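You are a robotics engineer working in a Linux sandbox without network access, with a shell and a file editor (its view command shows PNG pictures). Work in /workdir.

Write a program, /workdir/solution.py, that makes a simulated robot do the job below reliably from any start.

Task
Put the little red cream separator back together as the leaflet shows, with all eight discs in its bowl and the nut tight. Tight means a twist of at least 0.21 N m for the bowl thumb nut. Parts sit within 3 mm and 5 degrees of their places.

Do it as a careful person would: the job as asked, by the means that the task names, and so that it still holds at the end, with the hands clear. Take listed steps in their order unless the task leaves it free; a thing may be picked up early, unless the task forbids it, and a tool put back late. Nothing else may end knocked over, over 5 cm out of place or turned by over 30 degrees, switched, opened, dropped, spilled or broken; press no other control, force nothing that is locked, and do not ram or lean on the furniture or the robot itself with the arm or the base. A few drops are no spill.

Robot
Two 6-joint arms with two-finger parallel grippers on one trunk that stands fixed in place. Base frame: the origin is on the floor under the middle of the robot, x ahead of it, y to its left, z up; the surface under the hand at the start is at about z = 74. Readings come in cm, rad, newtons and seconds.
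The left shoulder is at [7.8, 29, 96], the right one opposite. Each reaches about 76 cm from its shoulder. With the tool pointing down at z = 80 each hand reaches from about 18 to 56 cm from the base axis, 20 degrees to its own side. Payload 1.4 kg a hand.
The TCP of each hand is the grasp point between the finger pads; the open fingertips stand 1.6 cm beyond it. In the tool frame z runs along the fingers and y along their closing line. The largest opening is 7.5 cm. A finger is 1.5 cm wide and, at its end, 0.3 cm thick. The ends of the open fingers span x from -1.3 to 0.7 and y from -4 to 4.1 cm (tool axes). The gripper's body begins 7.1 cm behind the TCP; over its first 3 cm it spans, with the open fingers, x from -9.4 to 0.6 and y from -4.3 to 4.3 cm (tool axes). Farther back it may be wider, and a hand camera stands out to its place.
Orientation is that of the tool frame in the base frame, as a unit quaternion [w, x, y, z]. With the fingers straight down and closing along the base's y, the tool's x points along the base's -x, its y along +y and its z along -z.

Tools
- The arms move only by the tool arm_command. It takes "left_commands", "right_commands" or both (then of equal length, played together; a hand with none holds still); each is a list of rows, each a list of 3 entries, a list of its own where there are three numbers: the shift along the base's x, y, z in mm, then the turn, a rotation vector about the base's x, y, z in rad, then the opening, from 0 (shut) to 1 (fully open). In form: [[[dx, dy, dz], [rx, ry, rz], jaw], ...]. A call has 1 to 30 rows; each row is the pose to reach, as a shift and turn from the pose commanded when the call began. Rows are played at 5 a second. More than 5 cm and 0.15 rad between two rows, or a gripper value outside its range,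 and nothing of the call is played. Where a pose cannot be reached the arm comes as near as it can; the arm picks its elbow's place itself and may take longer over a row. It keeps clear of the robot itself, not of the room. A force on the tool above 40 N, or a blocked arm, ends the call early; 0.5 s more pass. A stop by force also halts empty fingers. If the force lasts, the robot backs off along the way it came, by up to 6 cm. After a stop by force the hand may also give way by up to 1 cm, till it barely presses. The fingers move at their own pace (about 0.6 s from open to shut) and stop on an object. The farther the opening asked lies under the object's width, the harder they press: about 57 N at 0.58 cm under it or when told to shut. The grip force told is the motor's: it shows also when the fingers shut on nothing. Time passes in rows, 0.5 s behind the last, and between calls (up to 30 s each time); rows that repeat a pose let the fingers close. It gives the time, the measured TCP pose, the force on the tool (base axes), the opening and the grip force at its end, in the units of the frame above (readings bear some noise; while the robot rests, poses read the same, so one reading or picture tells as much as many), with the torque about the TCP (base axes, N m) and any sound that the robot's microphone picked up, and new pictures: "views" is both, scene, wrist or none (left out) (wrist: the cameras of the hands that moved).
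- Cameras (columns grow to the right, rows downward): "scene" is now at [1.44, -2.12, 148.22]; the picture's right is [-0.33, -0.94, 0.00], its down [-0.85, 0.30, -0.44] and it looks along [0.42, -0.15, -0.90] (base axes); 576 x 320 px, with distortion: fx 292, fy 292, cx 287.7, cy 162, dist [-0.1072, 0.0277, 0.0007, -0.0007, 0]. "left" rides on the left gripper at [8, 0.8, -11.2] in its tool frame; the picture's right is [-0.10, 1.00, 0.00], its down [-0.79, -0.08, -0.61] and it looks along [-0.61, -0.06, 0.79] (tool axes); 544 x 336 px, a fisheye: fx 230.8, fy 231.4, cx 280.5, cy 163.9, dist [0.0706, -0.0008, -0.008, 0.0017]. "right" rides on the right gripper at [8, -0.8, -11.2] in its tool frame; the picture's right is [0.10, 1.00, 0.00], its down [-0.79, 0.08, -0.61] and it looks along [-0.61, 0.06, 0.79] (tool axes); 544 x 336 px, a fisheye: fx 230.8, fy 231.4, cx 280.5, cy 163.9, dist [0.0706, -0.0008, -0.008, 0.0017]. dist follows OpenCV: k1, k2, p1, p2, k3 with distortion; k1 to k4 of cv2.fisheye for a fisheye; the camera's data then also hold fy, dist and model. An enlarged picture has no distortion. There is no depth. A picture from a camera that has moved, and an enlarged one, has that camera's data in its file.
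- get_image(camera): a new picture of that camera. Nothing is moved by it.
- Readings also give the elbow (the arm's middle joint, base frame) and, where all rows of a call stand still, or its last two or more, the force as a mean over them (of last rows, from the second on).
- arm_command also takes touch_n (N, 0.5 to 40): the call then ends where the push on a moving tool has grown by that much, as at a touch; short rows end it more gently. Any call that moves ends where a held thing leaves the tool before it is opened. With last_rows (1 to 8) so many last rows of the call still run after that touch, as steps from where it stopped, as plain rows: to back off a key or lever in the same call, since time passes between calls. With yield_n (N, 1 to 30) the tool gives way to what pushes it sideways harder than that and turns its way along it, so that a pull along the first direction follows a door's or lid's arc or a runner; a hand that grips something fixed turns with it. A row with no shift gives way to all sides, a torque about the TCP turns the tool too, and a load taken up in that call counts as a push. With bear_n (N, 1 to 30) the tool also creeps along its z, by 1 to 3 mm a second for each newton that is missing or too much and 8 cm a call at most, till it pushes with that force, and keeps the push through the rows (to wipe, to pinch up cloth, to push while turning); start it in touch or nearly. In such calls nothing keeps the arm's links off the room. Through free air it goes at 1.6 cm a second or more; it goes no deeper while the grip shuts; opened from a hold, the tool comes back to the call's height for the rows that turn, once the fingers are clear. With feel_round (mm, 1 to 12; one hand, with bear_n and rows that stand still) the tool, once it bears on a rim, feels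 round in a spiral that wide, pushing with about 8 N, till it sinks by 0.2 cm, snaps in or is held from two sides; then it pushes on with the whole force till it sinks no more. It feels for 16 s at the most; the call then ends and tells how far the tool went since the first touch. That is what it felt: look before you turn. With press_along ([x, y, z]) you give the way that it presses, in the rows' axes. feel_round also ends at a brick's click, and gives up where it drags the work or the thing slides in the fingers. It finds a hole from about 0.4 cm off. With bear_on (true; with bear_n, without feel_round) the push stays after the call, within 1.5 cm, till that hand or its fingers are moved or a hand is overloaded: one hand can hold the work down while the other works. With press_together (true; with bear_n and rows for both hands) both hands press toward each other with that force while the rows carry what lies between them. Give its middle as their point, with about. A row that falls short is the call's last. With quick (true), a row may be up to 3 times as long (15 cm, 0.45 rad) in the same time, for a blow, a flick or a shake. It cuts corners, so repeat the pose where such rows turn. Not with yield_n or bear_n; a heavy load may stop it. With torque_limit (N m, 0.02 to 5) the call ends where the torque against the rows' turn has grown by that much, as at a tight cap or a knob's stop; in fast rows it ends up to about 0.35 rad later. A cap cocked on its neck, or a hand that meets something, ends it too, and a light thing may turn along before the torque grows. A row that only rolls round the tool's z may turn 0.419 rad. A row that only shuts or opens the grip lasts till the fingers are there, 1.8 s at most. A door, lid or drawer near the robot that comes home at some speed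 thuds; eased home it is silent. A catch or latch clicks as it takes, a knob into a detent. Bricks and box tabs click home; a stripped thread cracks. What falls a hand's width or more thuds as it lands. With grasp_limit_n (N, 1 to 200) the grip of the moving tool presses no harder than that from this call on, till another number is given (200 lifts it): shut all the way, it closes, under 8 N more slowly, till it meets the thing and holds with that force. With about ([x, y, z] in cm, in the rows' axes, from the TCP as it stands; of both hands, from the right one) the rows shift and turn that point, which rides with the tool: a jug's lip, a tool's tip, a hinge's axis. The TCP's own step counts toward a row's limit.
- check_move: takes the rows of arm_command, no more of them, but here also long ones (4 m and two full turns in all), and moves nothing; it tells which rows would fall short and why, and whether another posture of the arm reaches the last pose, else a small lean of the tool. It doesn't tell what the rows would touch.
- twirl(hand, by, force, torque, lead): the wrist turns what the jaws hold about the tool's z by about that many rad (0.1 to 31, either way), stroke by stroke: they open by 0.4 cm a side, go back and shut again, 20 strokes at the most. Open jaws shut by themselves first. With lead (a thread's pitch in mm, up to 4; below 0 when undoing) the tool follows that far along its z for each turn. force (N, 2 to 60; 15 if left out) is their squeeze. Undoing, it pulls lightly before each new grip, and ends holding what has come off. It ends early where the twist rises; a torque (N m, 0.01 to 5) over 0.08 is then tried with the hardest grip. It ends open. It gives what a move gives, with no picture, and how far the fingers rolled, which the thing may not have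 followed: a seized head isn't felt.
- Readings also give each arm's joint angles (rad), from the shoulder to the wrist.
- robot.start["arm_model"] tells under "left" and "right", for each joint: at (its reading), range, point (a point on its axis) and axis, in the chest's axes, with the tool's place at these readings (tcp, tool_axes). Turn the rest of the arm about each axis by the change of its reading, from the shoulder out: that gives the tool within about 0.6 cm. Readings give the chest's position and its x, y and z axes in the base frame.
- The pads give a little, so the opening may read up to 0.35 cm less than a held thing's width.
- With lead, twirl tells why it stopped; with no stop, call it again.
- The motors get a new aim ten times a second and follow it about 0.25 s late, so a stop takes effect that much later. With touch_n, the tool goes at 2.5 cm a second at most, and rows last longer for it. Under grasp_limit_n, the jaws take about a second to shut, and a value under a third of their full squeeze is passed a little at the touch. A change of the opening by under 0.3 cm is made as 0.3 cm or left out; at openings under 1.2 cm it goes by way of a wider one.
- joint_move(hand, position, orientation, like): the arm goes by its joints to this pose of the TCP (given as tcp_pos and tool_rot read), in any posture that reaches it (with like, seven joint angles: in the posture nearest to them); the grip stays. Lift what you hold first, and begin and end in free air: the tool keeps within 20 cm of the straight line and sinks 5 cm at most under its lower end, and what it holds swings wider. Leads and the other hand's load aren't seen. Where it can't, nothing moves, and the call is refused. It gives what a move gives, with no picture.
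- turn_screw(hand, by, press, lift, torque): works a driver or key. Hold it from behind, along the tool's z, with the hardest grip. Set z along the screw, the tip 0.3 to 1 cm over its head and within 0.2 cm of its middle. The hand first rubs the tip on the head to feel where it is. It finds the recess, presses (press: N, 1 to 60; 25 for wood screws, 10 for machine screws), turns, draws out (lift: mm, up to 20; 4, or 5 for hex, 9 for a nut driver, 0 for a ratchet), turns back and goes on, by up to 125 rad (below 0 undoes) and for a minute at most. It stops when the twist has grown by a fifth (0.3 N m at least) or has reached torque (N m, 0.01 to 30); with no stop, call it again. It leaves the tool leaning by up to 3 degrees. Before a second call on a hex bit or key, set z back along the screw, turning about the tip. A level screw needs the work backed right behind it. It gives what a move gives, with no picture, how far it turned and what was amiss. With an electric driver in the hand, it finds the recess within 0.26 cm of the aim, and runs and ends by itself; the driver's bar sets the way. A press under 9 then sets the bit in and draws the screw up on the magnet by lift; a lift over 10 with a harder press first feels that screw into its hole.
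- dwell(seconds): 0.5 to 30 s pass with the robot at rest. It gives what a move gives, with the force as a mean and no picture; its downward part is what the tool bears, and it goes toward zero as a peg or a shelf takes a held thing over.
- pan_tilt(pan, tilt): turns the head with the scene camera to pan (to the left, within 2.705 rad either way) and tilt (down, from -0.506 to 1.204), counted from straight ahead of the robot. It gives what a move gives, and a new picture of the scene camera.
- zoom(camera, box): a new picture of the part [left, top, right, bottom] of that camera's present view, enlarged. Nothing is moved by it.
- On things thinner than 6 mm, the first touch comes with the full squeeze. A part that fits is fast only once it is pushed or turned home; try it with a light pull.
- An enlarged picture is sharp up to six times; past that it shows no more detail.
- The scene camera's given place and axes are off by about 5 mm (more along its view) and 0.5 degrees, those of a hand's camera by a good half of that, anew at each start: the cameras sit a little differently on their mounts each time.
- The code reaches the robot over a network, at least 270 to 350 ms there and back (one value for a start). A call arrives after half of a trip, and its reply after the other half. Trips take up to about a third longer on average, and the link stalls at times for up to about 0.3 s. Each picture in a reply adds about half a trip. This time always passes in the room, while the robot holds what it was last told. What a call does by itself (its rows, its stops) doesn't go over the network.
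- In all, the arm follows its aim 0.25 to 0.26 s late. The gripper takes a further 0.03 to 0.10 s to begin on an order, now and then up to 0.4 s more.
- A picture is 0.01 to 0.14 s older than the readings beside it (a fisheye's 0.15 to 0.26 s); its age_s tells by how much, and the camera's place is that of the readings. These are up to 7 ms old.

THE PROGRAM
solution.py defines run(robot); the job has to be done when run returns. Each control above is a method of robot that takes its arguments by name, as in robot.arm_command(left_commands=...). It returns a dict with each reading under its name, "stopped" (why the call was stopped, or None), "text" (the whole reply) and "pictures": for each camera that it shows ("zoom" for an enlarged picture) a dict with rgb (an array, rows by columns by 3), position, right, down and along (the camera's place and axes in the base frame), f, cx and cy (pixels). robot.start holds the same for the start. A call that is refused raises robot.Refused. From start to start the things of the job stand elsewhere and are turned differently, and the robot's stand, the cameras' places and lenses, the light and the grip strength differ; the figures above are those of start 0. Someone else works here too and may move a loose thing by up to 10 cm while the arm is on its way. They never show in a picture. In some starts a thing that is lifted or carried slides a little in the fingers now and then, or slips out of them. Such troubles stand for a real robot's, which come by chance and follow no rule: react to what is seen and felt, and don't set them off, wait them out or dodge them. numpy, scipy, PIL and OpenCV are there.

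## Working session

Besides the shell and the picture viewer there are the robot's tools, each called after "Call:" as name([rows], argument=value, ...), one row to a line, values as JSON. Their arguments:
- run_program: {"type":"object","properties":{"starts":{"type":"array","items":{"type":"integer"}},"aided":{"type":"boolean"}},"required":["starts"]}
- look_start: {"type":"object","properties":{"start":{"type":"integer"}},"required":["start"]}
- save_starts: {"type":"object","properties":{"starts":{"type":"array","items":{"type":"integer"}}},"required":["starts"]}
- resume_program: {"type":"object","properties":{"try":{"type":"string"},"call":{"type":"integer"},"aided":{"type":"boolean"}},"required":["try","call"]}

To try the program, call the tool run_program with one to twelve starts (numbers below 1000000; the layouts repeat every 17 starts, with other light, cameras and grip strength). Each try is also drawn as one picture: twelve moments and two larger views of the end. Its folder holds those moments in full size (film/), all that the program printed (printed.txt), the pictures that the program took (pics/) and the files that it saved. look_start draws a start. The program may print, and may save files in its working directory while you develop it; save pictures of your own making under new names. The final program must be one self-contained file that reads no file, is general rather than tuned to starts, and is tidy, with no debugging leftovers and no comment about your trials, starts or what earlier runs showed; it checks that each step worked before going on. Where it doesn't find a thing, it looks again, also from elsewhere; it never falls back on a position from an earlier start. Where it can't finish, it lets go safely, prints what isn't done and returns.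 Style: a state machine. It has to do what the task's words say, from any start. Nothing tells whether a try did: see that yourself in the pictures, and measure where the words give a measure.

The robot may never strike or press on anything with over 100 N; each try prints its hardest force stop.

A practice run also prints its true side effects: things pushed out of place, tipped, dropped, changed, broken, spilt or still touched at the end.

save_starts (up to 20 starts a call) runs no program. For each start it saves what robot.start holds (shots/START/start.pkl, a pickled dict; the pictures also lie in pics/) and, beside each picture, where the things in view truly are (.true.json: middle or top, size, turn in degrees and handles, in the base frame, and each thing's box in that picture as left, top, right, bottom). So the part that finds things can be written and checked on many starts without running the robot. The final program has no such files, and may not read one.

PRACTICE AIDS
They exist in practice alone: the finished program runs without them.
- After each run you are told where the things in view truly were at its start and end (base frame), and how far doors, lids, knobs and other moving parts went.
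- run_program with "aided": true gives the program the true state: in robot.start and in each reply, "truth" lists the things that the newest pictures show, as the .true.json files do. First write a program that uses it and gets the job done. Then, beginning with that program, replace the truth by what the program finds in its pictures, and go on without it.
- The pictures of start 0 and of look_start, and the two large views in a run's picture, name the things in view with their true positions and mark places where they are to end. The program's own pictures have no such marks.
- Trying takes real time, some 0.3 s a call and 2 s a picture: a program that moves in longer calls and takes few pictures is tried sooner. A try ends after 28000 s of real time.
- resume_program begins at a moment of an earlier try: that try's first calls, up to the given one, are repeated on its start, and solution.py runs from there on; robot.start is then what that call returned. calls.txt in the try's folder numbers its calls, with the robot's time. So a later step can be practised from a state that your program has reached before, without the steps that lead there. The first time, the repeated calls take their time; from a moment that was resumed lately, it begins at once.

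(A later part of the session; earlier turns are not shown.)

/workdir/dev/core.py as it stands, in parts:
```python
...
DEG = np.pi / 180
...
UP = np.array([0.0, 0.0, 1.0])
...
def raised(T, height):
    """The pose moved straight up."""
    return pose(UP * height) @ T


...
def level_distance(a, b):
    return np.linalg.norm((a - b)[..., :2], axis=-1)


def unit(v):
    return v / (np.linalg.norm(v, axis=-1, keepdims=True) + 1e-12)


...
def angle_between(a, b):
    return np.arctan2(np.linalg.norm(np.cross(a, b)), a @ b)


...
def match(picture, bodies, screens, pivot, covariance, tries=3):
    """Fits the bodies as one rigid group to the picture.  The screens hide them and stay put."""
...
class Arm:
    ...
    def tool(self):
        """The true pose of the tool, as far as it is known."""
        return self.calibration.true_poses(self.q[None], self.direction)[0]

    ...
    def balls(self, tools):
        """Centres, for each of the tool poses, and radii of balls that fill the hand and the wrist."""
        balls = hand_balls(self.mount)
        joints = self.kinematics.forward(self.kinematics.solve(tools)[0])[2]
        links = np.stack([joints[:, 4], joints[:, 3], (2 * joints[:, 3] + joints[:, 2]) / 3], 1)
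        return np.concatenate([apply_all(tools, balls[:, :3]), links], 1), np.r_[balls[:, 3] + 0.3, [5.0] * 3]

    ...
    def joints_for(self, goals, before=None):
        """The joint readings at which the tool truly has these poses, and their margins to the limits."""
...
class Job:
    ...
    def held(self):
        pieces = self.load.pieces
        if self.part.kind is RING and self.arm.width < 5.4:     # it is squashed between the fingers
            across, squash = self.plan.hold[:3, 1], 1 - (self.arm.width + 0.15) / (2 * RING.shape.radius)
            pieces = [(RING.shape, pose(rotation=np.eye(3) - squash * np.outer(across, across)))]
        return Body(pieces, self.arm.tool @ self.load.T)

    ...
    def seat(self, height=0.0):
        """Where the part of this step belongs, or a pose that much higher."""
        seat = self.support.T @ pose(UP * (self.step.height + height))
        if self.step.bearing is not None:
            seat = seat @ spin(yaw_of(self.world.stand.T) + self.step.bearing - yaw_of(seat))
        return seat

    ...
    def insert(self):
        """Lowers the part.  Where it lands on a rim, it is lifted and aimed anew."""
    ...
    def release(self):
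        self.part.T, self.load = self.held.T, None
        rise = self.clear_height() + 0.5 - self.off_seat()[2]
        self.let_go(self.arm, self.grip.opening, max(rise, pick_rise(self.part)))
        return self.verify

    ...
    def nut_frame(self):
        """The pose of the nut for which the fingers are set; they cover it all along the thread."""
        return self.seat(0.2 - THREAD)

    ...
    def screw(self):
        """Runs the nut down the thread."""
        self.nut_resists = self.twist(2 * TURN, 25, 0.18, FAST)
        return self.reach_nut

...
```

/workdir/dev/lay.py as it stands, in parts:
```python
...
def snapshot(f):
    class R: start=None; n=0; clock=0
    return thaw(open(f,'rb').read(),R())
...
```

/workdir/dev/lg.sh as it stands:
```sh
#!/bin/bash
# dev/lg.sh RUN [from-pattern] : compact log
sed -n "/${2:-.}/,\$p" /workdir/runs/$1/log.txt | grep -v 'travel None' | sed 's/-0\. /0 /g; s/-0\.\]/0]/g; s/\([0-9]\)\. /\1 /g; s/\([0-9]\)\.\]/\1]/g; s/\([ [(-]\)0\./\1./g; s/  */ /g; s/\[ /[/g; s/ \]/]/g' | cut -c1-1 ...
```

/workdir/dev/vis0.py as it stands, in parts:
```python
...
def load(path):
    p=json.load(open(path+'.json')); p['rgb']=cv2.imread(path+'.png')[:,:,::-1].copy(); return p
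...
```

```bash
cd /workdir/dev; cat > t59.py <<'E'
# insertions: error before the descent (radial, tangential) against the outcome
exec(open('/workdir/dev/t44.py').read().split("CASES=")[0])
import re,collections
def nums(s): return np.array([float(x) for x in re.findall(r'-?\d+\.?\d*',s)])
R=collections.defaultdict(list)
for f in sorted(glob.glob('/workdir/runs/032_*/log.txt')+glob.glob('/workdir/runs/029_*/log.txt')+glob.glob('/workdir/runs/031_*/log.txt')):
    L=open(f).read().split('\n'); D=f[:-8]
    for s in sorted(glob.glob(D+'/s*-insert.bin')):
        n=int(s.split('/')[-1][1:5]); k=int(s.split('_')[-1].split('-')[0])
        if 1<=k<=10: continue
        job=snapshot(s); a=job.arm; e=job.held.position-job.seat()[:3,3]; out=unit((a.tool[:3,3]-a.turret)*[1,1,0]); side=np.cross(UP,out)
        i=[i for i,l in enumerate(L) if (m:=re.match(r'\s+\[(\d+) \d+s\] descend',l)) and int(m[1])>n]
        if not i: continue
        i=i[0]; nxt=' '.join(L[i:i+3]); bad='does not go' in nxt.split('verify')[0].split('tower')[0]
        j=i+1 if 'descend' in L[i+1] else i; t=nums(L[j].split('descend')[1])[1:7]
        R[job.part.kind.name].append((D[-11:],n,e@out,e@side,bad,t[:3]@out,t[:3]@side,t[2],t[3:]@side,angle_between(a.tool[:3,2],-UP)/DEG,level_distance(a.tool[:3,3],a.turret)))
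for k,v in R.items():
    print('==',k,len(v),'failed',sum(x[4] for x in v))
    if k=='tank' or sum(x[4] for x in v)>0:
        for x in sorted(v,key=lambda x:x[2]):
            if k=='tank' or x[4]: print('  %s %d r%.2f s%.2f %s | after r%.2f s%.2f z%.2f pitch%.1f tilt%.0f reach%.0f'%(x[:4]+('BAD' if x[4] else 'ok ',)+x[5:]))
    ok=np.array([x[2:4]+x[5:7] for x in v if not x[4]]); print('  ok: mean',ok.mean(0),'sd',ok.std(0),'min',ok.min(0),'max',ok.max(0))
E
OMP_NUM_THREADS=1 python3 t59.py | sed 's/\([ [(rsz-]\)0\./\1./g'
```

```text
== bowl base 27 failed 0
  ok: mean [ .03 -.   -.03 -.01] sd [.05 .05 .05 .04] min [-.08 -.19 -.12 -.09] max [.13 .07 .09 .1 ]
== bowl hood 23 failed 1
  029_start50 252 r-.00 s-.02 BAD | after r.06 s.04 z3.03 pitch-.4 tilt26 reach50
  ok: mean [-.03 -.04  .14 -.03] sd [.06 .08 .07 .06] min [-.16 -.17  .03 -.18] max [.16 .12 .32 .07]
== thumb nut 34 failed 0
  ok: mean [ .01  .   -.   -.01] sd [.05 .07 .08 .04] min [-.09 -.12 -.15 -.09] max [.18 .18 .25 .1 ]
== skim milk spout 19 failed 0
  ok: mean [ .01  .03 -.    .01] sd [.05 .05 .04 .02] min [-.1  -.06 -.08 -.03] max [.08 .16 .1  .05]
== cream spout 19 failed 0
  ok: mean [ .02 -.    .05 -.  ] sd [.06 .05 .05 .03] min [-.13 -.09 -.05 -.06] max [.1  .1  .14 .05]
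== float chamber 19 failed 0
  ok: mean [.02 .04 .05 .04] sd [.06 .08 .08 .04] min [-.07 -.07 -.06 -.01] max [.17 .19 .31 .12]
== float 19 failed 0
  ok: mean [-.    .03  .12  .01] sd [.04 .05 .09 .04] min [-.08 -.06 -.03 -.06] max [.06 .16 .27 .09]
== tank 32 failed 13
  032_start69 596 r-.52 s-.08 ok  | after r-.07 s-.00 z.04 pitch-.0 tilt37 reach52
  032_start69 569 r-.41 s-.01 BAD | after r.71 s.16 z.54 pitch-2.1 tilt38 reach52
  032_start69 643 r-.16 s-.07 BAD | after r.34 s-.00 z.61 pitch-1.6 tilt44 reach52
  032_start69 623 r-.15 s.15 BAD | after r.21 s.13 z.50 pitch-1.7 tilt45 reach52
  032_start69 664 r-.14 s.03 ok  | after r-.04 s.04 z.08 pitch-.5 tilt45 reach52
  029_start50 579 r-.11 s.03 BAD | after r.01 s.04 z.73 pitch-1.8 tilt32 reach50
  032_start76 521 r-.10 s.02 ok  | after r.01 s.05 z.00 pitch-.5 tilt35 reach36
  032_start69 649 r-.09 s-.03 BAD | after r.29 s.10 z.54 pitch-2.1 tilt44 reach52
  032_start82 598 r-.06 s.03 ok  | after r-.14 s.03 z.10 pitch-.9 tilt34 reach46
  032_start81 425 r-.05 s.02 ok  | after r-.11 s.05 z-.03 pitch-.7 tilt35 reach46
  029_start42 466 r-.04 s.03 ok  | after r-.03 s-.01 z.01 pitch-.3 tilt35 reach38
  029_start47 455 r-.04 s.05 ok  | after r-.07 s.02 z.07 pitch-.4 tilt35 reach46
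  032_start69 634 r-.04 s-.07 BAD | after r.29 s.00 z.52 pitch-1.9 tilt45 reach52
  032_start71 426 r-.04 s.02 ok  | after r-.10 s.00 z.12 pitch-.7 tilt34 reach35
  032_start74 497 r-.04 s.01 ok  | after r-.04 s-.03 z.11 pitch-.9 tilt35 reach41
  032_start79 472 r-.02 s.13 ok  | after r-.16 s.03 z.03 pitch-.5 tilt40 reach52
  029_start41 325 r-.02 s.02 ok  | after r-.07 s.01 z.03 pitch-.5 tilt34 reach41
  029_start43 476 r-.02 s-.01 ok  | after r-.06 s-.03 z.12 pitch-.8 tilt35 reach35
  029_start35 582 r-.02 s-.05 ok  | after r-.10 s.02 z.00 pitch-.3 tilt44 reach52
  029_start36 529 r-.01 s.12 BAD | after r.15 s.24 z.55 pitch-1.7 tilt35 reach43
  029_start36 533 r.01 s.00 BAD | after r.35 s.10 z.57 pitch-1.7 tilt34 reach43
  032_start69 628 r.02 s-.09 BAD | after r.19 s.04 z.56 pitch-1.7 tilt45 reach52
  029_start36 538 r.02 s.03 ok  | after r-.12 s.05 z.02 pitch-.0 tilt35 reach43
  029_start35 577 r.02 s.09 BAD | after r.36 s-.10 z.59 pitch-2.0 tilt44 reach52
  032_start70 459 r.02 s-.03 ok  | after r-.16 s-.03 z.09 pitch-.6 tilt35 reach44
  029_start34 421 r.03 s-.02 ok  | after r-.05 s-.01 z.05 pitch-.6 tilt35 reach39
  032_start84 652 r.03 s.02 ok  | after r-.14 s.04 z.10 pitch-.9 tilt34 reach51
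  029_start38 489 r.04 s.10 ok  | after r-.11 s.02 z.13 pitch-.6 tilt34 reach43
  032_start69 639 r.06 s.01 BAD | after r.29 s.09 z.56 pitch-1.8 tilt45 reach52
  032_start75 602 r.09 s.11 ok  | after r-.07 s.04 z.10 pitch-1.0 tilt35 reach40
  032_start69 658 r.11 s.06 BAD | after r.31 s.18 z.71 pitch-1.7 tilt45 reach52
  032_start69 584 r.56 s-.04 BAD | after r.37 s-.05 z.57 pitch-1.4 tilt41 reach52
  ok: mean [-.05  .02 -.09  .02] sd [.12 .05 .05 .03] min [-.52 -.08 -.16 -.03] max [.09 .13 .01 .05]
== plug 18 failed 0
  ok: mean [-.01  .01  .14  .01] sd [.03 .05 .04 .03] min [-.07 -.08  .06 -.04] max [.03 .11 .24 .09]
== bowl ring 2 failed 0
  ok: mean [ .1  -.04  .02 -.03] sd [.12 .03 .09 .03] min [-.03 -.07 -.07 -.06] max [ .22 -.    .11 -.01]
== dividing disc 1 failed 0
  ok: mean [-.09  .02 -.03  .03] sd [. . . .] min [-.09  .02 -.03  .03] max [-.09  .02 -.03  .03]
```

```bash
cd /workdir/dev; cat t44.py | head -20; cat > t60.py <<'E'
exec(open('/workdir/dev/t44.py').read().split("CASES=")[0])
import re
for f in sorted(glob.glob('/workdir/runs/032_*/log.txt')):
    if 'BLOCKED' not in open(f).read(): continue
    st,rec=pickle.load(open(f[:-7]+'rec.pkl','rb'))
    for i,(n,name,k,r) in enumerate(rec):
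        if 'out of reach' in r.get('text','') or 'would meet' in r.get('text',''):
            side='left' if 'left_commands' in k else 'right'
            print(f[-15:-8],n,[l for l in r['text'].split('\n') if 'reach' in l][0][:330]); print('   rows',len(k[side+'_commands']),'q',r[side+'_joint angles'],'tcp',r[side+'_tcp_pos'],'before',rec[i-1][3].get(side+'_joint angles'))
print(st['arm_model']['right']['range'])
E
python3 t60.py
```

```text
# any-pose search trial
import time
exec(open('/workdir/dev/lay.py').read())
from draw import overlay,save
import draw
def undump(d):
    if isinstance(d['rgb'],bytes): d['rgb']=cv2.imdecode(np.frombuffer(d['rgb'],np.uint8),1)
    p=Picture(dict(rgb=d['rgb'],position=d['T'][:3,3],right=d['T'][:3,0],down=d['T'][:3,1],along=d['T'][:3,2],f=d['f'][0],fy=d['f'][1],cx=d['c'][0],cy=d['c'][1],model=d['lens'],dist=d['k'])); p.source=None; return p
def truths(d):
    t=d.get('truth') or []; return sum([v if isinstance(v,list) else [v] for v in t.values()],[]) if isinstance(t,dict) else t
def case(run,n,kind):
    d=pickle.load(open(f'/workdir/runs/{run}/p{n:04d}.pkl','rb')); p=undump(d)
    f=[f for f in sorted(glob.glob(f'/workdir/runs/{run}/s*.bin')) if int(f.split('/')[-1][1:5])<n][-1]
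    job=snapshot(f); w=job.world
    for b in w.fixtures+[q.holder for q in w.parts if q.holder]:
        if len(b.pieces)==1 and b.pieces[0][0].height<3.3: b.pieces=PEG
    w.doubts=[]; w.leaflet=Body(LEAFLET,w.stand.T)
    holders=w.fixtures+[q.holder for q in w.parts if q.holder]; w.fixtures=holders; w.parts=[]
    for nme,T,h in d['parts']:
        q=Part(K[nme],T); w.parts.append(q)
start69 466 right hand out of reach, approached as far as the arm can: row 25 (row 25: joint 4 at its end (1 is at the shoulder); short by 0.4 cm and 0.035 rad)
   rows 30 q [0.304, 0.946, 0.0, 0.421, 1.567, 1.068, -1.906] tcp [54.83, -10.08, 99.2] before [0.646, 0.586, 0.0, 2.19, -1.148, 1.855, 0.08]
start69 478 right hand out of reach, approached as far as the arm can: row 21 (row 21: joint 4 at its end (1 is at the shoulder); short by 0.6 cm and 0.14 rad)
   rows 30 q [0.41, 0.745, 0.0, 0.45, 1.499, 1.456, -0.78] tcp [50.64, -11.81, 106.74] before [0.305, 0.81, 0.0, 1.309, 1.377, 1.051, -1.97]
start76 296 right hand out of reach, approached as far as the arm can: row 21 (row 21: the arm would meet the other arm; short by 0.0 cm and 0.105 rad)
   rows 29 q [0.414, 0.405, 0.0, 1.567, 1.061, 1.794, 0.956] tcp [40.32, -15.12, 91.7] before [0.4, 0.449, 0.0, 1.497, 1.206, 1.333, -1.34]
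start76 298 right hand out of reach, approached as far as the arm can: row 1 (row 1: the arm would meet the other arm; short by 0.3 cm and 0.017 rad)
   rows 23 q [0.414, 0.408, 0.0, 1.56, 1.066, 1.792, 0.956] tcp [40.34, -15.12, 91.7] before [0.414, 0.408, 0.0, 1.56, 1.066, 1.792, 0.956]
start82 394 right hand out of reach, approached as far as the arm can: row 7 (row 7: the arm would meet the other arm; short by 0.1 cm and 0.052 rad)
   rows 12 q [0.333, 0.754, 0.0, 0.993, 1.208, 1.792, 0.965] tcp [50.72, -14.61, 92.37] before [0.332, 0.745, 0.0, 1.009, 1.173, 1.766, 0.813]
start82 396 right hand out of reach, approached as far as the arm can: row 1 (row 1: the arm would meet the other arm; short by 0.3 cm and 0.017 rad)
   rows 23 q [0.335, 0.763, 0.0, 0.99, 1.21, 1.794, 0.981] tcp [50.76, -14.57, 92.04] before [0.333, 0.763, 0.0, 0.99, 1.21, 1.794, 0.981]
[[-2.58309, 3.01942], [-1.53589, 2.05949], [0.0, 0.0], [0.03491, 3.05433], [-1.53589, 1.53589], [0.03491, 3.10669], [-2.05949, 2.05949]]
```

```bash
cd /workdir; cat dev/src/f_plan.py
```

```text
# ---------------------------------------------------------------- choosing grips and ways

HEADINGS = np.arange(-180, 180, 10) * DEG
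TILTS = np.arange(0, 61, 5) * DEG               # of the fingers against a part's axis
RIGHTING_TILTS = np.arange(-50, 61, 5) * DEG    # the same for a part that leans far
GIVING_TILTS = np.arange(100, 261, 10) * DEG    # and for one that is held out to the other hand
CRUISE = MAT + 12.5         # nothing loose stands this tall
DECK = (16.5, 86.5)         # front and top of the plate that bears the arms
DETOUR = 6.0                # cost of setting a part down on its way, for the other arm
STAND_OFF = 6.0             # from which the hands come together to pass a part


@dataclass
class Plan:
    cost: float
    arm: Arm
    grip: Grip
    hold: np.ndarray        # the tool in the part's frame
    contact: np.ndarray     # where the pads touch the part, in the tool frame
    target: np.ndarray      # the part where it is put; None if it is handed over
    to_seat: bool = True    # or only to a place on the mat, for the other arm


def clearance(world, points, radii=0.0, without=()):
    """For each row of points, the least gap between balls round them and the things in the room."""
    gaps = (world.leaflet.distance(points) - radii).min(-1)
    low, high = points.reshape(-1, 3).min(0), points.reshape(-1, 3).max(0)
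    for body in world.bodies(without):
        if level_distance(np.clip(body.middle, low, high), body.middle) < 19:
            gaps = np.minimum(gaps, (body.distance_from_above(points) - radii).min(-1))
    return gaps


def robot_clearance(world, arm, points, radii):
    """For each row of points, the least gap between balls round them and the rest of the robot."""
    gaps = [np.maximum(points[..., 0] - DECK[0], points[..., 2] - DECK[1]),
            np.maximum(level_distance(points, arm.turret) - 5.5, points[..., 2] - 101)]
    for other, (tool, width) in world.bracing.items():
        if other is not arm:
            (centres,), other_radii = other.balls(tool[None])
            gaps.append((np.linalg.norm(points[..., None, :] - centres, axis=-1) - other_radii).min(-1) - 0.4)
            gaps.append(gripper_body(tool, width, palm=False).distance(points))
    return (np.min(gaps, 0) - radii).min(-1)


def hand_clearance(world, arm, tools, opening, touched=()):
    """Gap round the hand and wrist at each of the tool poses.  The fingers may come near what is touched."""
    centres, radii = arm.balls(tools)
    fingers = apply_all(tools, finger_points(opening))
    return np.min([clearance(world, centres, radii), clearance(world, fingers, without=touched),
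                   robot_clearance(world, arm, centres, radii), robot_clearance(world, arm, fingers, 0.0),
                   (centres[..., 2] - radii).min(1) - MAT], 0)


def contact_at(grip, tilt):
    return pad_contact(grip.depth, tilt if TILTS[0] <= tilt <= TILTS[-1] else 0.0)


def holds(grip, side=1, tilts=TILTS):
    """Tool poses in a part's frame: tilts by headings."""
    axes = tool_axes(*[angles.ravel() for angles in np.meshgrid(HEADINGS, tilts)]).reshape(len(tilts), -1, 3, 3)
    contacts = np.array([[contact_at(grip, tilt)] for tilt in tilts])
    return pose(UP * grip.height + side * grip.wall * axes[..., 1], axes) @ pose(-contacts)


def posture_costs(q, margin):
    costs = 4 * np.maximum(1 - margin / 0.3, 0) ** 2 + 0.6 * q[:, 5] ** 2 + 2.4 * (q[:, 4] - np.pi / 2) ** 2
    return np.where(margin > 0.03, costs, np.inf)


def gap_costs(gaps):
    return np.where(gaps > 0.2, 4 * np.maximum(1.3 - gaps, 0) ** 2, np.inf)


def pose_costs(world, arm, tools, rise, opening, touched):
    """How awkward it is to come down by rise to each of the tool poses; infinite where it can't be done."""
    shape, tools = tools.shape[:-2], tools.reshape(-1, 4, 4)
    q, margin = arm.joints_for(tools)
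    costs = posture_costs(q, np.minimum(margin, arm.joints_for(raised(tools, rise))[1]))
    able = costs < np.inf
    if able.any():
        costs[able] += gap_costs(hand_clearance(world, arm, tools[able], opening, touched))
    return costs.reshape(shape)


def lowest_tip(tools, opening):
    """The height of the fingers' lowest point at each of the tool poses."""
    return (tools[..., 2, :3] @ finger_points(opening).T).min(-1) + tools[..., 2, 3]


def floor_under(part):
    return min(MAT, part.bottom)


def grip_height(part, grip):
    return apply(part.T, UP * grip.height)[2]


def over_grip(part, grip):
    """How far the part reaches up over the place where it is gripped."""
    return part.kind.shape.height - grip.height if grip.wall else part.top - grip_height(part, grip)


def grip_for(part, grips=GRIPS):
    """The part's grip; a thin part that lies on the table is taken with the very tips."""
    grip = grips[part.kind]
    room = grip_height(part, grip) - floor_under(part)
    return replace(grip, depth=room, tilt=0, press=0.3 * (room < 0.6)) if room < grip.depth else grip


def pick_rise(part):
    """Height over the grip from which the hand looks at a part, and by which it lifts it."""
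    return max(over_grip(part, GRIPS[part.kind]) + 3.0, 4.5 if part.kind is PLUG else 3.5)


def pick_costs(world, arm, part, grip, tools, failed):
    """How awkward it is to take the part up with each of the holds; worse if a like plan has failed."""
    touched = [part, part.holder] + world.tower * world.on_tower(part)
    picks = part.T @ tools
    costs = pose_costs(world, arm, picks, pick_rise(part), grip.opening, touched)
    if not grip.wall:
        slope, sunk = np.abs(picks[..., 2, 1]), np.maximum(floor_under(part) - lowest_tip(picks, grip.width), 0)
        costs += np.where((slope < 0.45) & (sunk < 0.5), 20 * slope ** 2 + 10 * sunk ** 2, np.inf)
    if part.kind is RING and part.holder:
        askew = np.abs(np.cos(HEADINGS + yaw_of(part.T) - yaw_of(part.holder.T)))
        costs += np.where(askew < 0.6, 30 * askew ** 2, np.inf)     # the fingers have to close between its bars
    for plan in failed:
        costs += 2.0 * (plan.arm is arm) * (np.linalg.norm((tools - plan.hold)[..., :3, :3], axis=(-2, -1)) < 0.5)
    return costs


def tilt_costs(grip, tilts):
    return ((tilts[:, None] / DEG - grip.tilt) / 15) ** 2


def cheapest(costs):
    return np.unravel_index(costs.argmin(), costs.shape)


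def best_plan(world, arm, part, target, rise, keep_bearing, failed):
    """The best way for the arm to take the part to the target, or None."""
    grip, best = grip_for(part), None
    tilts = TILTS if grip.wall or part.lean < 25 * DEG else RIGHTING_TILTS
    for side in (-1, 1) if grip.wall else (1,):
        tools = holds(grip, side, tilts)
        puts = pose_costs(world, arm, target @ tools, rise, grip.opening, world.tower + [part])
        costs = pick_costs(world, arm, part, grip, tools, failed) + tilt_costs(grip, tilts)
        costs += puts if keep_bearing else puts.min(1, keepdims=True)
        if len(part.pieces) > 1:
            costs[:, -side * np.sin(HEADINGS) > 0.9] = np.inf       # the tube is there
        tilt, heading = cheapest(costs)
        if costs[tilt, heading] < (best.cost if best else np.inf):
            turned = 0.0 if keep_bearing else HEADINGS[puts[tilt].argmin()] - HEADINGS[heading]
            best = Plan(costs[tilt, heading], arm, grip, tools[tilt, heading], contact_at(grip, tilts[tilt]),
                        target @ spin(turned))
    return best


def seat_costs(world, arm, kind, target, rise):
    """How awkward it is for the arm to bring a part down to the target with each of the usual holds."""
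    grip = GRIPS[kind]
    return pose_costs(world, arm, target @ holds(grip), rise, grip.opening, world.tower) + tilt_costs(grip, TILTS)


def best_giving(world, arm, part, target, rise, failed):
    """The best way for the arm to take a fallen part up so that its top stays free for the other hand, or None."""
    grip = grip_for(part, GIVING_GRIPS)
    tools = holds(grip, 1, GIVING_TILTS)
    costs = pick_costs(world, arm, part, grip, tools, failed) + 4 * (1 - tools[..., 2, 2])
    costs += 8 * (1 + (part.T @ tools)[..., 2, 2])
    costs += min(seat_costs(world, world.other_arm(arm), part.kind, target, rise).min(), DETOUR)
    best = cheapest(costs)
    return Plan(costs[best], arm, grip, tools[best], contact_at(grip, np.pi), None) if costs[best] < np.inf else None


def hands_gap(giver, giver_opening, taker, taker_opening, tools):
    """The gap between two hands, for each of the taker's tool poses in the giver's tool frame."""
    own, other = hand_balls(giver.mount), hand_balls(taker.mount)
    gaps = []
    for poses, opening, balls, near in ((tools, taker_opening, other, giver_opening),
                                        (inverse(tools), giver_opening, own, taker_opening)):
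        body = gripper_body(np.eye(4), near)
        gaps += [body.distance(apply_all(poses, finger_points(opening))).min(1),
                 (body.distance(apply_all(poses, balls[:, :3])) - balls[:, 3]).min(1) - 1]
    between = np.linalg.norm(apply_all(tools, other[:, :3])[:, :, None] - own[:, :3], axis=-1)
    return np.min(gaps + [(between - other[:, 3:] - own[:, 3]).min((1, 2)) - 1], 0)


def best_exchange(world, giver, load, kind, target, rise):
    """Where the giver's tool best holds out its load, and the other arm's plan to take that to the target; or None."""
    taker, grip = world.other_arm(giver), GRIPS[kind]
    puts = seat_costs(world, taker, kind, target, rise)
    wishes = np.minimum(puts.min(1), DETOUR + (TILTS / (15 * DEG)) ** 2)[:, None]
    tools = (load.T @ holds(grip)).reshape(-1, 4, 4)
    gaps = [hands_gap(giver, giver.width + wider, taker, opening, backed(tools, distance))
            for wider, opening, distance in ((0, grip.opening, 0), (0, grip.opening, 1.5), (1.4, grip.width, 0))]
    hold_costs = (gap_costs(np.min(gaps, 0)).reshape(len(TILTS), -1) + wishes).ravel()
    options = np.argsort(hold_costs + np.repeat(np.arange(len(TILTS)) % 2 * 100, len(HEADINGS)))[:40]
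    places = np.array(list(itertools.product(range(26, 48, 7), range(-14, 15, 7), range(89, 112, 7))), float)
    axes = tool_axes(*np.array(list(itertools.product(range(-120, 121, 20), range(30, 111, 20)))).T * DEG)
    offers = (pose(places[:, None, None], axes[:, None]) @ spin(HEADINGS[::3])).reshape(-1, 4, 4)
    offer_costs = posture_costs(*giver.kinematics.solve(offers)) + 0.1 * (offers[:, 2, 3] - MAT)
    good = np.argsort(offer_costs)[:6000]
    offers = offers[good]
    costs = np.stack([posture_costs(*taker.kinematics.solve(offers @ tools[k])) + hold_costs[k] + offer_costs[good]
                      for k in options], 1)
    for ranks in np.split(np.argsort(costs, None)[:6000], 20):
        offer, option = np.unravel_index(ranks, costs.shape)
        takes = offers[offer] @ tools[options[option]]
        totals = costs[offer, option] + sum(pose_costs(world, arm, backed(poses, back), 2.0, FULL_OPENING, ()) / 2
                                            for arm, poses in ((giver, offers[offer]), (taker, takes))
                                            for back in (0, STAND_OFF))
        if totals.min() < np.inf:
            tilt, heading = divmod(options[option[totals.argmin()]], len(HEADINGS))
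            plan = Plan(puts[tilt].min(), taker, grip, holds(grip)[tilt, heading], contact_at(grip, TILTS[tilt]),
                        target @ spin(HEADINGS[puts[tilt].argmin()] - HEADINGS[heading]))
            return offers[offer[totals.argmin()]], plan
    return None


def best_view(world, part, attempt):
    """The arm and the tool pose from which it best looks at the part, however that lies; or None."""
    tilts = TILTS[:10:3]
    height = 2 * np.hypot(part.kind.shape.radius, part.kind.shape.height / 2) + 3 - (part.middle[2] - MAT)
    tools = np.array([backed(pose(part.middle, tool_axes(HEADINGS, tilt)), max(height, 6) / np.cos(tilt))
                      for tilt in tilts])
    best = np.inf, None
    for arm in world.arms:
        costs = pose_costs(world, arm, tools, 2.0, FULL_OPENING, [part]) + (tilts[:, None] / (20 * DEG)) ** 2
        costs += 1.5 * np.cos(3 * HEADINGS + 2 * attempt)       # from another side each time
        eyes = (tools @ arm.mount)[..., :3, 3].reshape(-1, 3)
        costs += 10 * sum(body.hides(eyes, part.middle + UP) for body in world.bodies([part])).reshape(costs.shape)
        best = min(best, (costs.min(), (arm, tools[cheapest(costs)])), key=lambda option: option[0])
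    return best[1]


def free_places(world, part):
    """Places on the mat in front of the stand with room for the part and the fingers, best first."""
    places = world.stand.position + Lathe.revolve((12, 0), np.arange(120, 271, 10) * DEG)
    gaps = clearance(world, places[:, None] + UP, part.kind.shape.radius, without=[part])
    return [places[k] for k in np.argsort(0.01 * places[:, 1] - np.minimum(gaps, 3)) if gaps[k] > 1.5]


def resting_pose(world, arm, part, load):
    """Where the arm can set its load down as upright as may be: on a free place, or else where the part has been."""
    places = free_places(world, part)[:8]
    if not places:
        return part.T
    axes = tool_axes(*np.array(list(itertools.product(HEADINGS[::2], np.arange(-30, 46, 15) * DEG))).T)
    poses = pose(rotation=axes) @ load.T
    points = apply_all(poses, Body(load.pieces, np.eye(4)).points())
    poses = pose(np.array(places)[:, None] - np.c_[points.mean(1)[:, :2], points[..., 2].min(1)]) @ poses
    costs = pose_costs(world, arm, poses @ inverse(load.T), 3.0, arm.width + 1.5, ())
    costs += 30 * np.minimum(1 - poses[..., 2, 2], 0.4) + 0.1 * np.arange(len(places))[:, None]
    return poses[cheapest(costs)] if costs.min() < np.inf else part.T


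def best_stroke(world, arm, nut, touched):
    """The worth and the tool poses, in the nut's frame, of the arm's best clockwise stroke round the nut."""
    grip, best = GRIPS[NUT], (0.0, None)
    tools = holds(grip)[TILTS < 40 * DEG]
    costs = pose_costs(world, arm, nut @ tools, 2.5, grip.opening, touched)
    for tilt, first in zip(*np.nonzero(costs < 6)):
        turns = np.arange(first, first - 19, -1)
        turns = turns[:np.r_[costs[tilt, turns] < 6, False].argmin()]
        worth = (len(turns) - 1) * (1 - 0.08 * costs[tilt, turns].mean()) * np.cos(TILTS[tilt])
        best = max(best, (worth, tools[tilt, turns]), key=lambda option: option[0])
    return best


def best_brace(world, hood, nut, touched):
    """The arm that holds the hood from the side, its tool pose in the hood's frame, and the arm that turns the nut."""
    best = 0.0, None
    for (arm, turner), (height, tilt) in itertools.product((world.arms, world.arms[::-1]),
                                                           ((1.2, 80), (1.5, 85), (2.4, 88))):
        tools = pose(UP * height, tool_axes(HEADINGS, tilt * DEG)) @ pose((0, 0, -0.85))
        costs = pose_costs(world, arm, hood.T @ tools, 5.0, FULL_OPENING, [hood])
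        if costs.min() < np.inf:
            world.bracing = {arm: (hood.T @ tools[costs.argmin()], GRIPS[HOOD].width)}
            worth = best_stroke(world, turner, nut, touched)[0] / (1 + 0.06 * costs.min())
            best = max(best, (worth, (arm, tools[costs.argmin()], turner)), key=lambda option: option[0])
            world.bracing = {}
    return best[1]


def route(world, arm, goal, load=None):
    """Legs that go up, across and down to the goal, as low as is safe.  load: a held body, in the tool frame."""
    start = arm.tool
    tips = np.vstack([finger_points(arm.width)] + ([load.points()] if load else []))
    best = -np.inf, None
    for extra in np.arange(0, 25, 3):
        rises = [np.clip(CRUISE + extra - apply(T, tips)[:, 2].min(), 0, 25) for T in (start, goal)]
        if level_distance(goal[:3, 3], start[:3, 3]) < 2.5:
            rises = [extra, extra]
        rises[1] = max(rises[1], 2.0 if load else 0.0)
        legs = [(raised(start, rises[0]), True, FAST), (raised(goal, rises[1]), False, FAST), (goal, True, BRISK)]
        joints = arm.trajectory(legs)
        tools = arm.calibration.true_poses(np.linspace(joints[:-1], joints[1:], 3)[:2].reshape(-1, 6), 0.0)
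        tools = np.concatenate([[start, goal], tools])
        gaps = np.minimum(hand_clearance(world, arm, tools, arm.width), clearance(world, apply_all(tools, tips)))
        away = [level_distance(tools[:, :3, 3], T[:3, 3]) for T in (start, goal)]
        spare = (gaps - np.min([gaps[k] - 0.3 + 0.5 * away[k] for k in (0, 1)], 0).clip(None, 2.5)).min()
        if spare >= 0:
            return legs
        best = max(best, (spare, legs), key=lambda option: option[0])
    return best[1]
```

```bash
cd /workdir; for s in 76 82; do dev/lg.sh 032_start$s 'brace' | grep -v 'tower\|room' | head -32 | cut -c1-140; echo; done; python3 - <<'E'
import pickle
st,rec=pickle.load(open('/workdir/runs/032_start76/rec.pkl','rb'))
for n,name,k,r in rec:
    if n in (296,): print(r['text'][:1500])
E
```

```text
-> brace
 [247 574s] brace left 85.00
 [259 596s] hover fit(.69/53 [.06 -.17 .27] [-.3 .1 .2]) fit(.42/158 [-.04 -.13 -.09] [.4 -.2 -.2])
 [261 598s] hover fit(.64/71 [-.12 .12 -.02] [-.1 .1 0]) fit(.42/100 [.07 -.08 -.05] [0 0 0])
 [262 600s] at grip [-.03 .03 -.05] [.1 -.2 .2]
 [263 602s] closed 5.81 [-.02 -.08 .01] [0 -.2 -.1] F[-1 2 1] g26
 [264 604s] descend [.14 -.14 -.06] [-1.3 -1 0] F[-3 3 2] g31
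 [264 604s] stroke right 19 15.00
-> reach_nut
 [268 613s] verify .58 .00 [.04 0 .01] [.8 .7 0]
 [268 613s] turns .00 -.01
-> screw
 [272 622s] closed 2.99 -.07 .01 -.03 F[1 1 0] g21
 [273] STOP stopped in row 8 (right hand): the torque grew by the amount asked; the commanded pose is now the measured one
 [273 625s] twist 2.95 -.01 -.05 -.03 [.14 -.53 -.37] [-.7 -1.2 149.7] F[-2 0 0] g20
-> reach_nut
 [277 632s] verify .58 .00 [.04 0 0] [1 .6 0]
 [277 632s] turns .08 -.00
-> tighten
 [279 636s] closed 2.99 -.02 -.05 .00 F[0 -1 0] g54
 [280 639s] twist 2.99 -.03 .03 .06 [.02 .02 .22] [.7 -.1 .2] F[1 0 3] g54
 [281 642s] twist 2.99 -.04 .02 .06 [.11 -.02 .23] [.7 -.1 .5] F[-1 0 3] g54
 [282 646s] twist 2.99 -.08 .00 .12 [.17 -.1 .18] [.7 -.2 .2] F[2 0 3] g54
 [283 649s] twist 2.99 -.11 .09 .08 [.21 -.14 .23] [.8 -.3 .2] F[4 2 5] g53
 [284 652s] twist 2.99 -.11 .02 .05 [.2 -.2 .19] [.8 -.5 .4] F[-1 0 3] g54
 [285 656s] twist 2.99 -.07 -.03 .05 [.16 -.28 .22] [.7 -.7 .6] F[-2 -2 2] g54
 [286 659s] twist 2.99 -.09 .01 .05 [.13 -.35 .22] [.8 -.7 .5] F[-2 -1 2] g54
 [287 662s] twist 2.99 -.05 -.02 .06 [.06 -.36 .2] [.7 -.5 .7] F[-5 -3 0] g53
 [288 665s] twist 2.99 -.14 .02 .04 [-.03 -.42 .19] [.6 -.4 .5] F[1 0 3] g54
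-> reach_nut
 [292 676s] verify .58 .00 [.04 -.02 -.1] [1.2 .3 0]
 [292 676s] turns .58 .10

-> brace
 [291 730s] brace left 85.00
 [294 744s] hover fit(.67/132 [-.01 .09 .12] [.1 .1 0]) fit(.38/237 [.01 .03 .06] [.4 .1 0])
 [305 756s] hover fit(.77/65 [.06 .05 -.03] [.1 .2 0]) fit(.26/105 [0 .05 .05] [-.2 0 0])
 [309 765s] at grip [-.1 -.04 -.38] [.2 .1 0]
 [310 767s] closed 5.75 [-.02 -.06 -.28] [.1 0 .1] F[0 2 2] g32
 [311 768s] descend [.1 -.07 -.27] [-.5 -.6 0] F[1 -3 1] g31
 [311 768s] stroke right 15 15.00
-> reach_nut
 [313 775s] verify .69 .00 [.02 -.01 .01] [.7 -.4 0]
 [313 775s] turns .00 -.01
-> screw
 [317 787s] closed 2.90 .00 .03 .00 F[8 1 2] g26
 [318 794s] twist 2.83 -.01 .13 .07 [.09 -.21 -.12] [-.2 -.7 .3] F[4 1 2] g22
 [322 805s] closed 2.86 -.02 -.08 -.02 F[-8 -2 0] g24
 [323 810s] twist 2.84 -.07 .01 .07 [.08 -.19 -.14] [.7 -.1 .3] F[3 1 4] g24
 [327 822s] closed 2.88 .00 -.05 -.03 F[-3 -1 1] g25
 [328 830s] twist 2.83 -.01 -.01 .10 [.01 -.18 -.2] [.4 -.4 .4] F[0 0 0] g23
 [332 841s] closed 2.90 -.05 .02 -.03 F[0 0 1] g26
 [333 848s] twist 2.83 -.07 -.05 .07 [.13 -.14 -.33] [.3 0 .6] F[-3 -1 0] g22
 [338 861s] closed 2.87 -.02 .01 .06 F[2 1 1] g25
 [339 869s] twist 2.83 -.06 .14 .06 [-.06 -.15 -.08] [.3 -1 .4] F[4 1 2] g24
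 [343 880s] closed 2.90 -.01 .02 .00 F[4 2 1] g27
 [344 888s] twist 2.83 -.05 .02 .06 [.11 -.21 -.42] [.3 -.5 .4] F[0 0 0] g22
-> reach_nut
 [348 898s] verify .72 .00 [.01 -.1 -.24] [.2 .2 0]
 [348 898s] turns 2.33 .24
-> screw
 [351 907s] closed 2.88 .01 .02 .01 F[2 2 1] g25
 [352 914s] twist 2.83 .02 .06 .06 [-.05 -.14 -.17] [.4 -.6 .5] F[-1 0 0] g23
 [356 925s] closed 2.89 -.02 -.03 -.01 F[2 2 0] g26
 [357 933s] twist 2.83 .00 .04 .03 [.04 -.26 -.44] [.8 0 .7] F[1 0 3] g23

clock: 689.4
left_tcp_pos: [40.28, -14.52, 85.86]
left_tool_rot: [0.636, 0.224, 0.701, -0.231]
left_force: [-0.1, 0.0, 0.5]
left_wrist_torque: [0.04, -0.05, 0.05]
left_width: 5.78
left_grip_force: 31.5
left_joint angles: [1.012, 0.805, 0.0, 2.07, -1.213, 1.925, 0.07]
left_elbow: [17.1, 12.17, 114.29]
right_tcp_pos: [40.32, -15.12, 91.7]
right_tool_rot: [0.112, 0.273, 0.954, -0.052]
right_force: [-2.0, -2.1, 2.7]
right_wrist_torque: [-0.05, -0.04, 0.07]
right_width: 3.02
right_grip_force: 26.1
right_joint angles: [0.414, 0.405, 0.0, 1.567, 1.061, 1.794, 0.956]
right_elbow: [17.38, -25.01, 120.29]
right hand out of reach, approached as far as the arm can: row 21 (row 21: the arm would meet the other arm; short by 0.0 cm and 0.105 rad)
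right joints allow a turn about the tool's z of: [0.0, -3.142]
chest position: [-0.04, -0.02, 96.0]
chest axes: [[1.0, 0.0, 0.0001], [0.0, 1.0, 0.0], [-0.0001, 0.0, 1.0]]
head pan, tilt: [0.0, 0.998]
```

```bash
cd /workdir/dev; cat > t61.py <<'E'
exec(open('/workdir/dev/t44.py').read().split("CASES=")[0])
for run,n in (('032_start76',296),('032_start82',394),('032_start70',None),('032_start71',None),('032_start74',None),('032_start75',None),('032_start84',None),('032_start79',None),('032_start81',None),('032_start69',None)):
    fs=sorted(glob.glob(f'/workdir/runs/{run}/s*-screw.bin'))
    f=[f for f in fs if n is None or int(f.split('/')[-1][1:5])<n][-1]; job=snapshot(f); a=job.arm; w=job.world
    tools=raised(job.nut_frame()@job.stroke,-.3); c,r=a.balls(tools); (o,(t,wd)),=w.bracing.items(); (oc,),orr=o.balls(t[None])
    G=np.linalg.norm(c[:,:,None]-oc,axis=-1)-r[:,None]-orr
    q=a.joints_for(tools)[0]
    print(run,a.side,'roll',q[[0,-1],5],'gaps',G.min((1,2))[[0,1,2,-3,-2,-1]],'balls',np.unravel_index(G[0].argmin(),G[0].shape),np.unravel_index(G[-1].argmin(),G[0].shape),len(r))
E
python3 t61.py | sed 's/np.int64//g'
```

```text
032_start76 right roll [-1.34  1.82] gaps [3.31 3.27 3.12 1.5  2.73 2.41] balls ((9), (1)) ((15), (1)) 30
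032_start82 right roll [-1.26  1.18] gaps [3.51 3.35 3.2  1.45 0.93 1.08] balls ((9), (2)) ((26), (27)) 30
032_start70 right roll [-1.65  1.52] gaps [3.85 3.72 3.6  1.27 1.33 2.06] balls ((4), (1)) ((26), (27)) 30
032_start71 right roll [-1.59  1.56] gaps [3.47 3.34 3.31 0.83 1.65 2.77] balls ((9), (1)) ((15), (1)) 30
032_start74 right roll [-1.68  1.49] gaps [3.45 3.34 3.27 1.5  2.24 2.93] balls ((4), (1)) ((15), (1)) 30
032_start75 right roll [-1.45  1.63] gaps [2.76 2.72 2.78 3.08 3.43 3.01] balls ((4), (2)) ((15), (1)) 30
032_start84 right roll [-0.85  0.91] gaps [3.66 2.98 2.47 1.72 1.78 0.92] balls ((19), (0)) ((26), (27)) 30
032_start79 right roll [-0.64  0.57] gaps [2.59 2.24 1.88 1.65 1.76 1.84] balls ((19), (0)) ((19), (3)) 30
032_start81 right roll [-1.37  1.41] gaps [3.43 3.3  3.21 1.93 1.18 1.16] balls ((4), (1)) ((26), (27)) 30
032_start69 left roll [ 0.61 -0.78] gaps [0.3  1.07 1.06 1.37 1.76 2.25] balls ((26), (27)) ((15), (4)) 30
```

```bash
cd /workdir/dev; cat >> t61.py <<'E'
    print('   cam-links',G[:,23:27,27:].min((1,2)).round(1),'\n   rest',np.minimum(G[:,:23].min((1,2)),G[:,:,:27].min((1,2))).round(1)) if n or run[-2:] in('69','84','81','70') else None
E
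python3 t61.py | sed 's/np.int64//g' | grep -v 'start7[1459]'
```

```text
032_start76 right roll [-1.34  1.82] gaps [3.31 3.27 3.12 1.5  2.73 2.41] balls ((9), (1)) ((15), (1)) 30
   cam-links [15.6 15.3 14.8 14.3 13.8 13.3 12.7 11.2  9.4  7.5  5.7  3.9  2.4  1.2  0.5  0.7  1.5  2.8  4.5] 
   rest [3.3 3.3 3.1 3.  2.6 2.3 2.3 2.2 2.2 2.3 2.5 2.8 3.2 3.6 3.9 3.5 3.1 2.7 2.4]
032_start82 right roll [-1.26  1.18] gaps [3.51 3.35 3.2  1.45 0.93 1.08] balls ((9), (2)) ((26), (27)) 30
   cam-links [15.4 15.  14.5 14.  13.4 12.7 11.   9.3  7.5  5.7  4.   2.5  1.5  0.9  1.1] 
   rest [3.5 3.4 3.2 2.8 2.6 2.5 2.4 2.4 2.5 2.7 3.  3.4 3.7 3.8 3.7]
032_start70 right roll [-1.65  1.52] gaps [3.85 3.72 3.6  1.27 1.33 2.06] balls ((4), (1)) ((26), (27)) 30
   cam-links [16.5 16.2 16.  15.6 15.2 14.7 14.2 13.6 13.1 11.8 10.   8.2  6.3  4.6  3.1  1.9  1.3  1.3  2.1] 
   rest [3.9 3.7 3.6 3.6 3.4 3.3 2.8 2.6 2.6 2.4 2.5 2.6 2.7 3.  3.5 3.9 4.4 3.8 3.4]
032_start84 right roll [-0.85  0.91] gaps [3.66 2.98 2.47 1.72 1.78 0.92] balls ((19), (0)) ((26), (27)) 30
   cam-links [16.  15.3 14.5 13.6 12.7 11.8  9.8  7.6  5.3  3.1  0.9] 
   rest [3.7 3.  2.5 2.2 1.8 1.7 1.6 1.6 1.7 1.8 2.1]
032_start81 right roll [-1.37  1.41] gaps [3.43 3.3  3.21 1.93 1.18 1.16] balls ((4), (1)) ((26), (27)) 30
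   cam-links [16.7 16.4 16.  15.6 15.1 14.6 14.  13.5 12.4 10.5  8.6  6.7  4.9  3.2  1.9  1.2  1.2] 
   rest [3.4 3.3 3.2 3.1 3.1 2.7 2.5 2.4 2.2 2.2 2.3 2.5 2.8 3.3 3.6 3.8 3.8]
032_start69 left roll [ 0.61 -0.78] gaps [0.3  1.07 1.06 1.37 1.76 2.25] balls ((26), (27)) ((15), (4)) 30
   cam-links [ 0.3  2.5  4.8  7.1  9.3 11.5 13.  14.1 15.1] 
   rest [1.3 1.1 1.1 0.9 1.1 1.1 1.4 1.8 2.3]
```

```bash
cd /workdir/dev; cat > t62.py <<'E'
# ring drops: error at release against the outcome
exec(open('/workdir/dev/t44.py').read().split("CASES=")[0])
import re
def nums(s): return np.array([float(x) for x in re.findall(r'-?\d+\.?\d*',s)])
rows=[]
for f in sorted(glob.glob('/workdir/runs/032_*/log.txt')+glob.glob('/workdir/runs/029_*/log.txt')+glob.glob('/workdir/runs/031_*/log.txt')):
    L=open(f).read().split('\n'); D=f[:-8]; st,rec=pickle.load(open(D+'/rec.pkl','rb')); rec={n:(name,k,r) for n,name,k,r in rec}
    for s in sorted(glob.glob(D+'/s*_1-release.bin')):
        n=int(s.split('/')[-1][1:5]); job=snapshot(s); a=job.arm; e=job.held.position-job.seat()[:3,3]; y=unit(a.tool[:3,1]*[1,1,0]); x=np.cross(y,UP); x*=np.sign(x@(a.tool[:3,3]-a.turret))
        i=[i for i,l in enumerate(L) if (m:=re.match(r'\s+\[(\d+) \d+s\] verify',l)) and int(m[1])>n]
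        if not i: continue
        t=nums(L[i[0]].split('verify')[1].split(' T[')[0])
        if len(t)<8: continue
        t=t[-6:] if len(t)==8 else t[2:8]; sh=np.array(rec[n+1][2][a.side+'_tcp_pos'])-rec[n][2][a.side+'_tcp_pos']
        low=np.cross(np.r_[t[3:5],0],UP)
        print('%s %s tilt%2.0f w%.2f e x%5.2f y%5.2f z%.2f lean%.1f shift x%5.2f y%5.2f z%5.2f | off x%5.2f y%5.2f z%5.2f low x%4.1f y%4.1f %s'%(D[-11:],a.side[0],angle_between(a.tool[:3,2],-UP)/DEG,a.width,e@x,e@y,e[2],job.held.lean/DEG,sh@x,sh@y,sh[2],t[:3]@x,t[:3]@y,t[2],low@x,low@y,'PERCH' if np.hypot(*t[3:5])>1.5 else ''))
E
python3 t62.py | sed 's/\([ xyz-]\)0\./\1./g; s/start//'; cd ..; dev/lg.sh 032_start84 'step 1 ' | grep -v 'tower\|room' | sed -n '9,30p' | cut -c1-120
```

```text
029_34 l tilt25 w5.80 e x-.01 y-.05 z.76 lean0.6 shift x-.02 y .03 z-.02 | off x-.02 y-.01 z .01 low x-.2 y-.2 
029_35 l tilt25 w5.80 e x-.07 y .02 z.77 lean0.2 shift x .06 y-.01 z-.03 | off x-.01 y-.01 z .08 low x .2 y .0 
029_36 l tilt30 w5.81 e x-.03 y .12 z.40 lean0.2 shift x .15 y .07 z .02 | off x-.01 y .05 z .05 low x .1 y .2 
029_37 r tilt25 w5.80 e x .01 y-.00 z.81 lean0.3 shift x-.04 y-.03 z-.04 | off x-.02 y-.00 z .01 low x-.3 y-.1 
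029_38 l tilt35 w5.80 e x .00 y-.01 z.76 lean0.2 shift x-.06 y .01 z-.18 | off x .02 y .01 z .08 low x .3 y .0 
029_41 r tilt34 w5.67 e x .05 y-.04 z.87 lean0.2 shift x-.02 y-.00 z-.10 | off x .00 y .01 z .07 low x .2 y .0 
029_42 r tilt35 w5.80 e x .00 y-.01 z.84 lean0.3 shift x-.03 y-.02 z-.12 | off x .01 y .05 z .04 low x .1 y .2 
029_43 r tilt25 w5.81 e x-.01 y-.01 z1.00 lean0.1 shift x-.03 y-.04 z-.18 | off x-.07 y-.01 z .05 low x-.2 y .1 
029_45 l tilt27 w5.62 e x .15 y-.12 z.72 lean0.5 shift x-.08 y .10 z-.18 | off x .10 y-.01 z .22 low x 3.0 y-.7 PERCH
029_45 l tilt26 w5.62 e x-.04 y-.03 z.25 lean0.1 shift x-.03 y-.01 z-.37 | off x .01 y .04 z .07 low x .5 y-.1 
029_47 l tilt26 w5.78 e x .03 y .03 z.76 lean0.3 shift x-.11 y-.01 z-.21 | off x .03 y-.02 z .02 low x .3 y-.2 
029_48 l tilt46 w5.63 e x .08 y-.02 z.85 lean0.4 shift x-.09 y-.01 z-.16 | off x .21 y-.05 z .26 low x 4.1 y-1.0 PERCH
029_48 r tilt30 w5.81 e x .06 y-.00 z.50 lean0.1 shift x-.07 y-.06 z-.11 | off x .04 y .01 z .05 low x .0 y .0 
029_50 l tilt36 w5.68 e x .08 y-.03 z.73 lean0.3 shift x-.02 y .06 z-.12 | off x .05 y .02 z .07 low x .4 y-.0 
032_69 l tilt26 w5.69 e x .09 y-.03 z.39 lean0.5 shift x-.08 y .11 z .00 | off x .04 y-.02 z .05 low x .3 y-.1 
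032_70 l tilt30 w5.82 e x .05 y .04 z.78 lean0.2 shift x .00 y-.09 z .06 | off x .01 y .01 z .03 low x .3 y .1 
032_71 r tilt25 w5.80 e x-.03 y .01 z.57 lean0.1 shift x .06 y-.02 z .03 | off x-.00 y .04 z .07 low x .1 y .1 
032_72 l tilt36 w5.80 e x .00 y .01 z.65 lean0.2 shift x-.08 y-.04 z-.21 | off x .01 y .06 z .04 low x .1 y .3 
032_74 r tilt35 w5.70 e x .07 y-.00 z.73 lean0.3 shift x-.02 y .00 z-.07 | off x .00 y .01 z .05 low x .4 y .2 
032_75 r tilt35 w5.68 e x .06 y .07 z.52 lean0.1 shift x-.06 y-.01 z-.10 | off x-.00 y .02 z .08 low x .1 y .1 
032_76 r tilt35 w5.80 e x-.01 y-.07 z.92 lean0.4 shift x-.16 y .00 z-.26 | off x-.02 y .02 z .03 low x .1 y .1 
032_77 r tilt25 w5.80 e x-.02 y-.04 z.72 lean0.1 shift x .02 y .08 z-.08 | off x-.04 y .01 z .13 low x-2.6 y .7 PERCH
032_79 l tilt31 w5.68 e x-.01 y-.06 z.69 lean0.2 shift x .05 y .00 z-.05 | off x .03 y-.02 z .06 low x .5 y-.1 
032_81 l tilt30 w5.81 e x .06 y-.04 z.85 lean0.1 shift x-.11 y-.01 z-.27 | off x-.00 y-.04 z .08 low x .4 y-.2 
032_82 l tilt44 w5.63 e x .02 y-.05 z.52 lean0.2 shift x-.04 y-.03 z-.38 | off x .01 y-.05 z .05 low x .2 y-.2 
032_84 l tilt39 w5.64 e x .03 y-.08 z.76 lean0.1 shift x-.01 y-.05 z-.02 | off x .14 y-.08 z .30 low x 4.0 y-1.2 PERCH
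032_84 r tilt31 w5.64 e x-.01 y .03 z.28 lean0.4 shift x-.10 y-.02 z-.29 | off x-.02 y .02 z .04 low x .0 y .0 
 [45 123s] aim .13 2.25 [.05 .04 .04] [-.1 .1 0]
 [46 124s] descend .74 [-.03 -.08 .76] [0 0 0] F[-1 1 2] g17
 [46 124s] settled [-.03 -.08 .76] [0 0 0]
 [51 130s] verify .75 .00 [.06 -.15 .3] [3.5 2.3 0]
 [55 135s] verify .75 .00 [.06 -.16 .28] [3.6 2.4 0]
 [55 135s] setback does not sit right
== step 1 bowl ring left cost 2.9 tilt 35 at [51.77 -5.7 84] lean 4
 [57 138s] approach fit(.76/162 [-.08 -.01 -.07] [.2 0 0])
 [59 142s] descend [.06 .04 -.17] [-.1 .1 .1] F[2 0 2] g0
 [59 142s] at grip [.06 .04 -.17] [-.1 .1 .1]
 [60 144s] closed 6.03 F[0 2 0] g16
 [60 144s] setback can't be gripped
 [63 148s] verify .76 .00 [.08 -.14 .27] [3.5 2.3 0]
 [65 150s] verify .76 .00 [.08 -.14 .28] [3.5 2.4 0]
 [65 150s] setback does not sit right
 [69 162s] calibrate right True 1
 [71 166s] calibrate right True 2
== step 1 bowl ring right cost 2.0 tilt 30 at [51.74 -5.66 84] lean 4
 [73 171s] approach fit(.74/136 [-.43 .12 -.25] [.1 .5 0])
 [75 175s] descend [0 -.02 0] [-.1 -.2 .3] F[1 0 1] g0
 [75 175s] at grip [0 -.02 0] [-.1 -.2 .3]
 [76 177s] closed 5.64 F[-3 -1 2] g16
```

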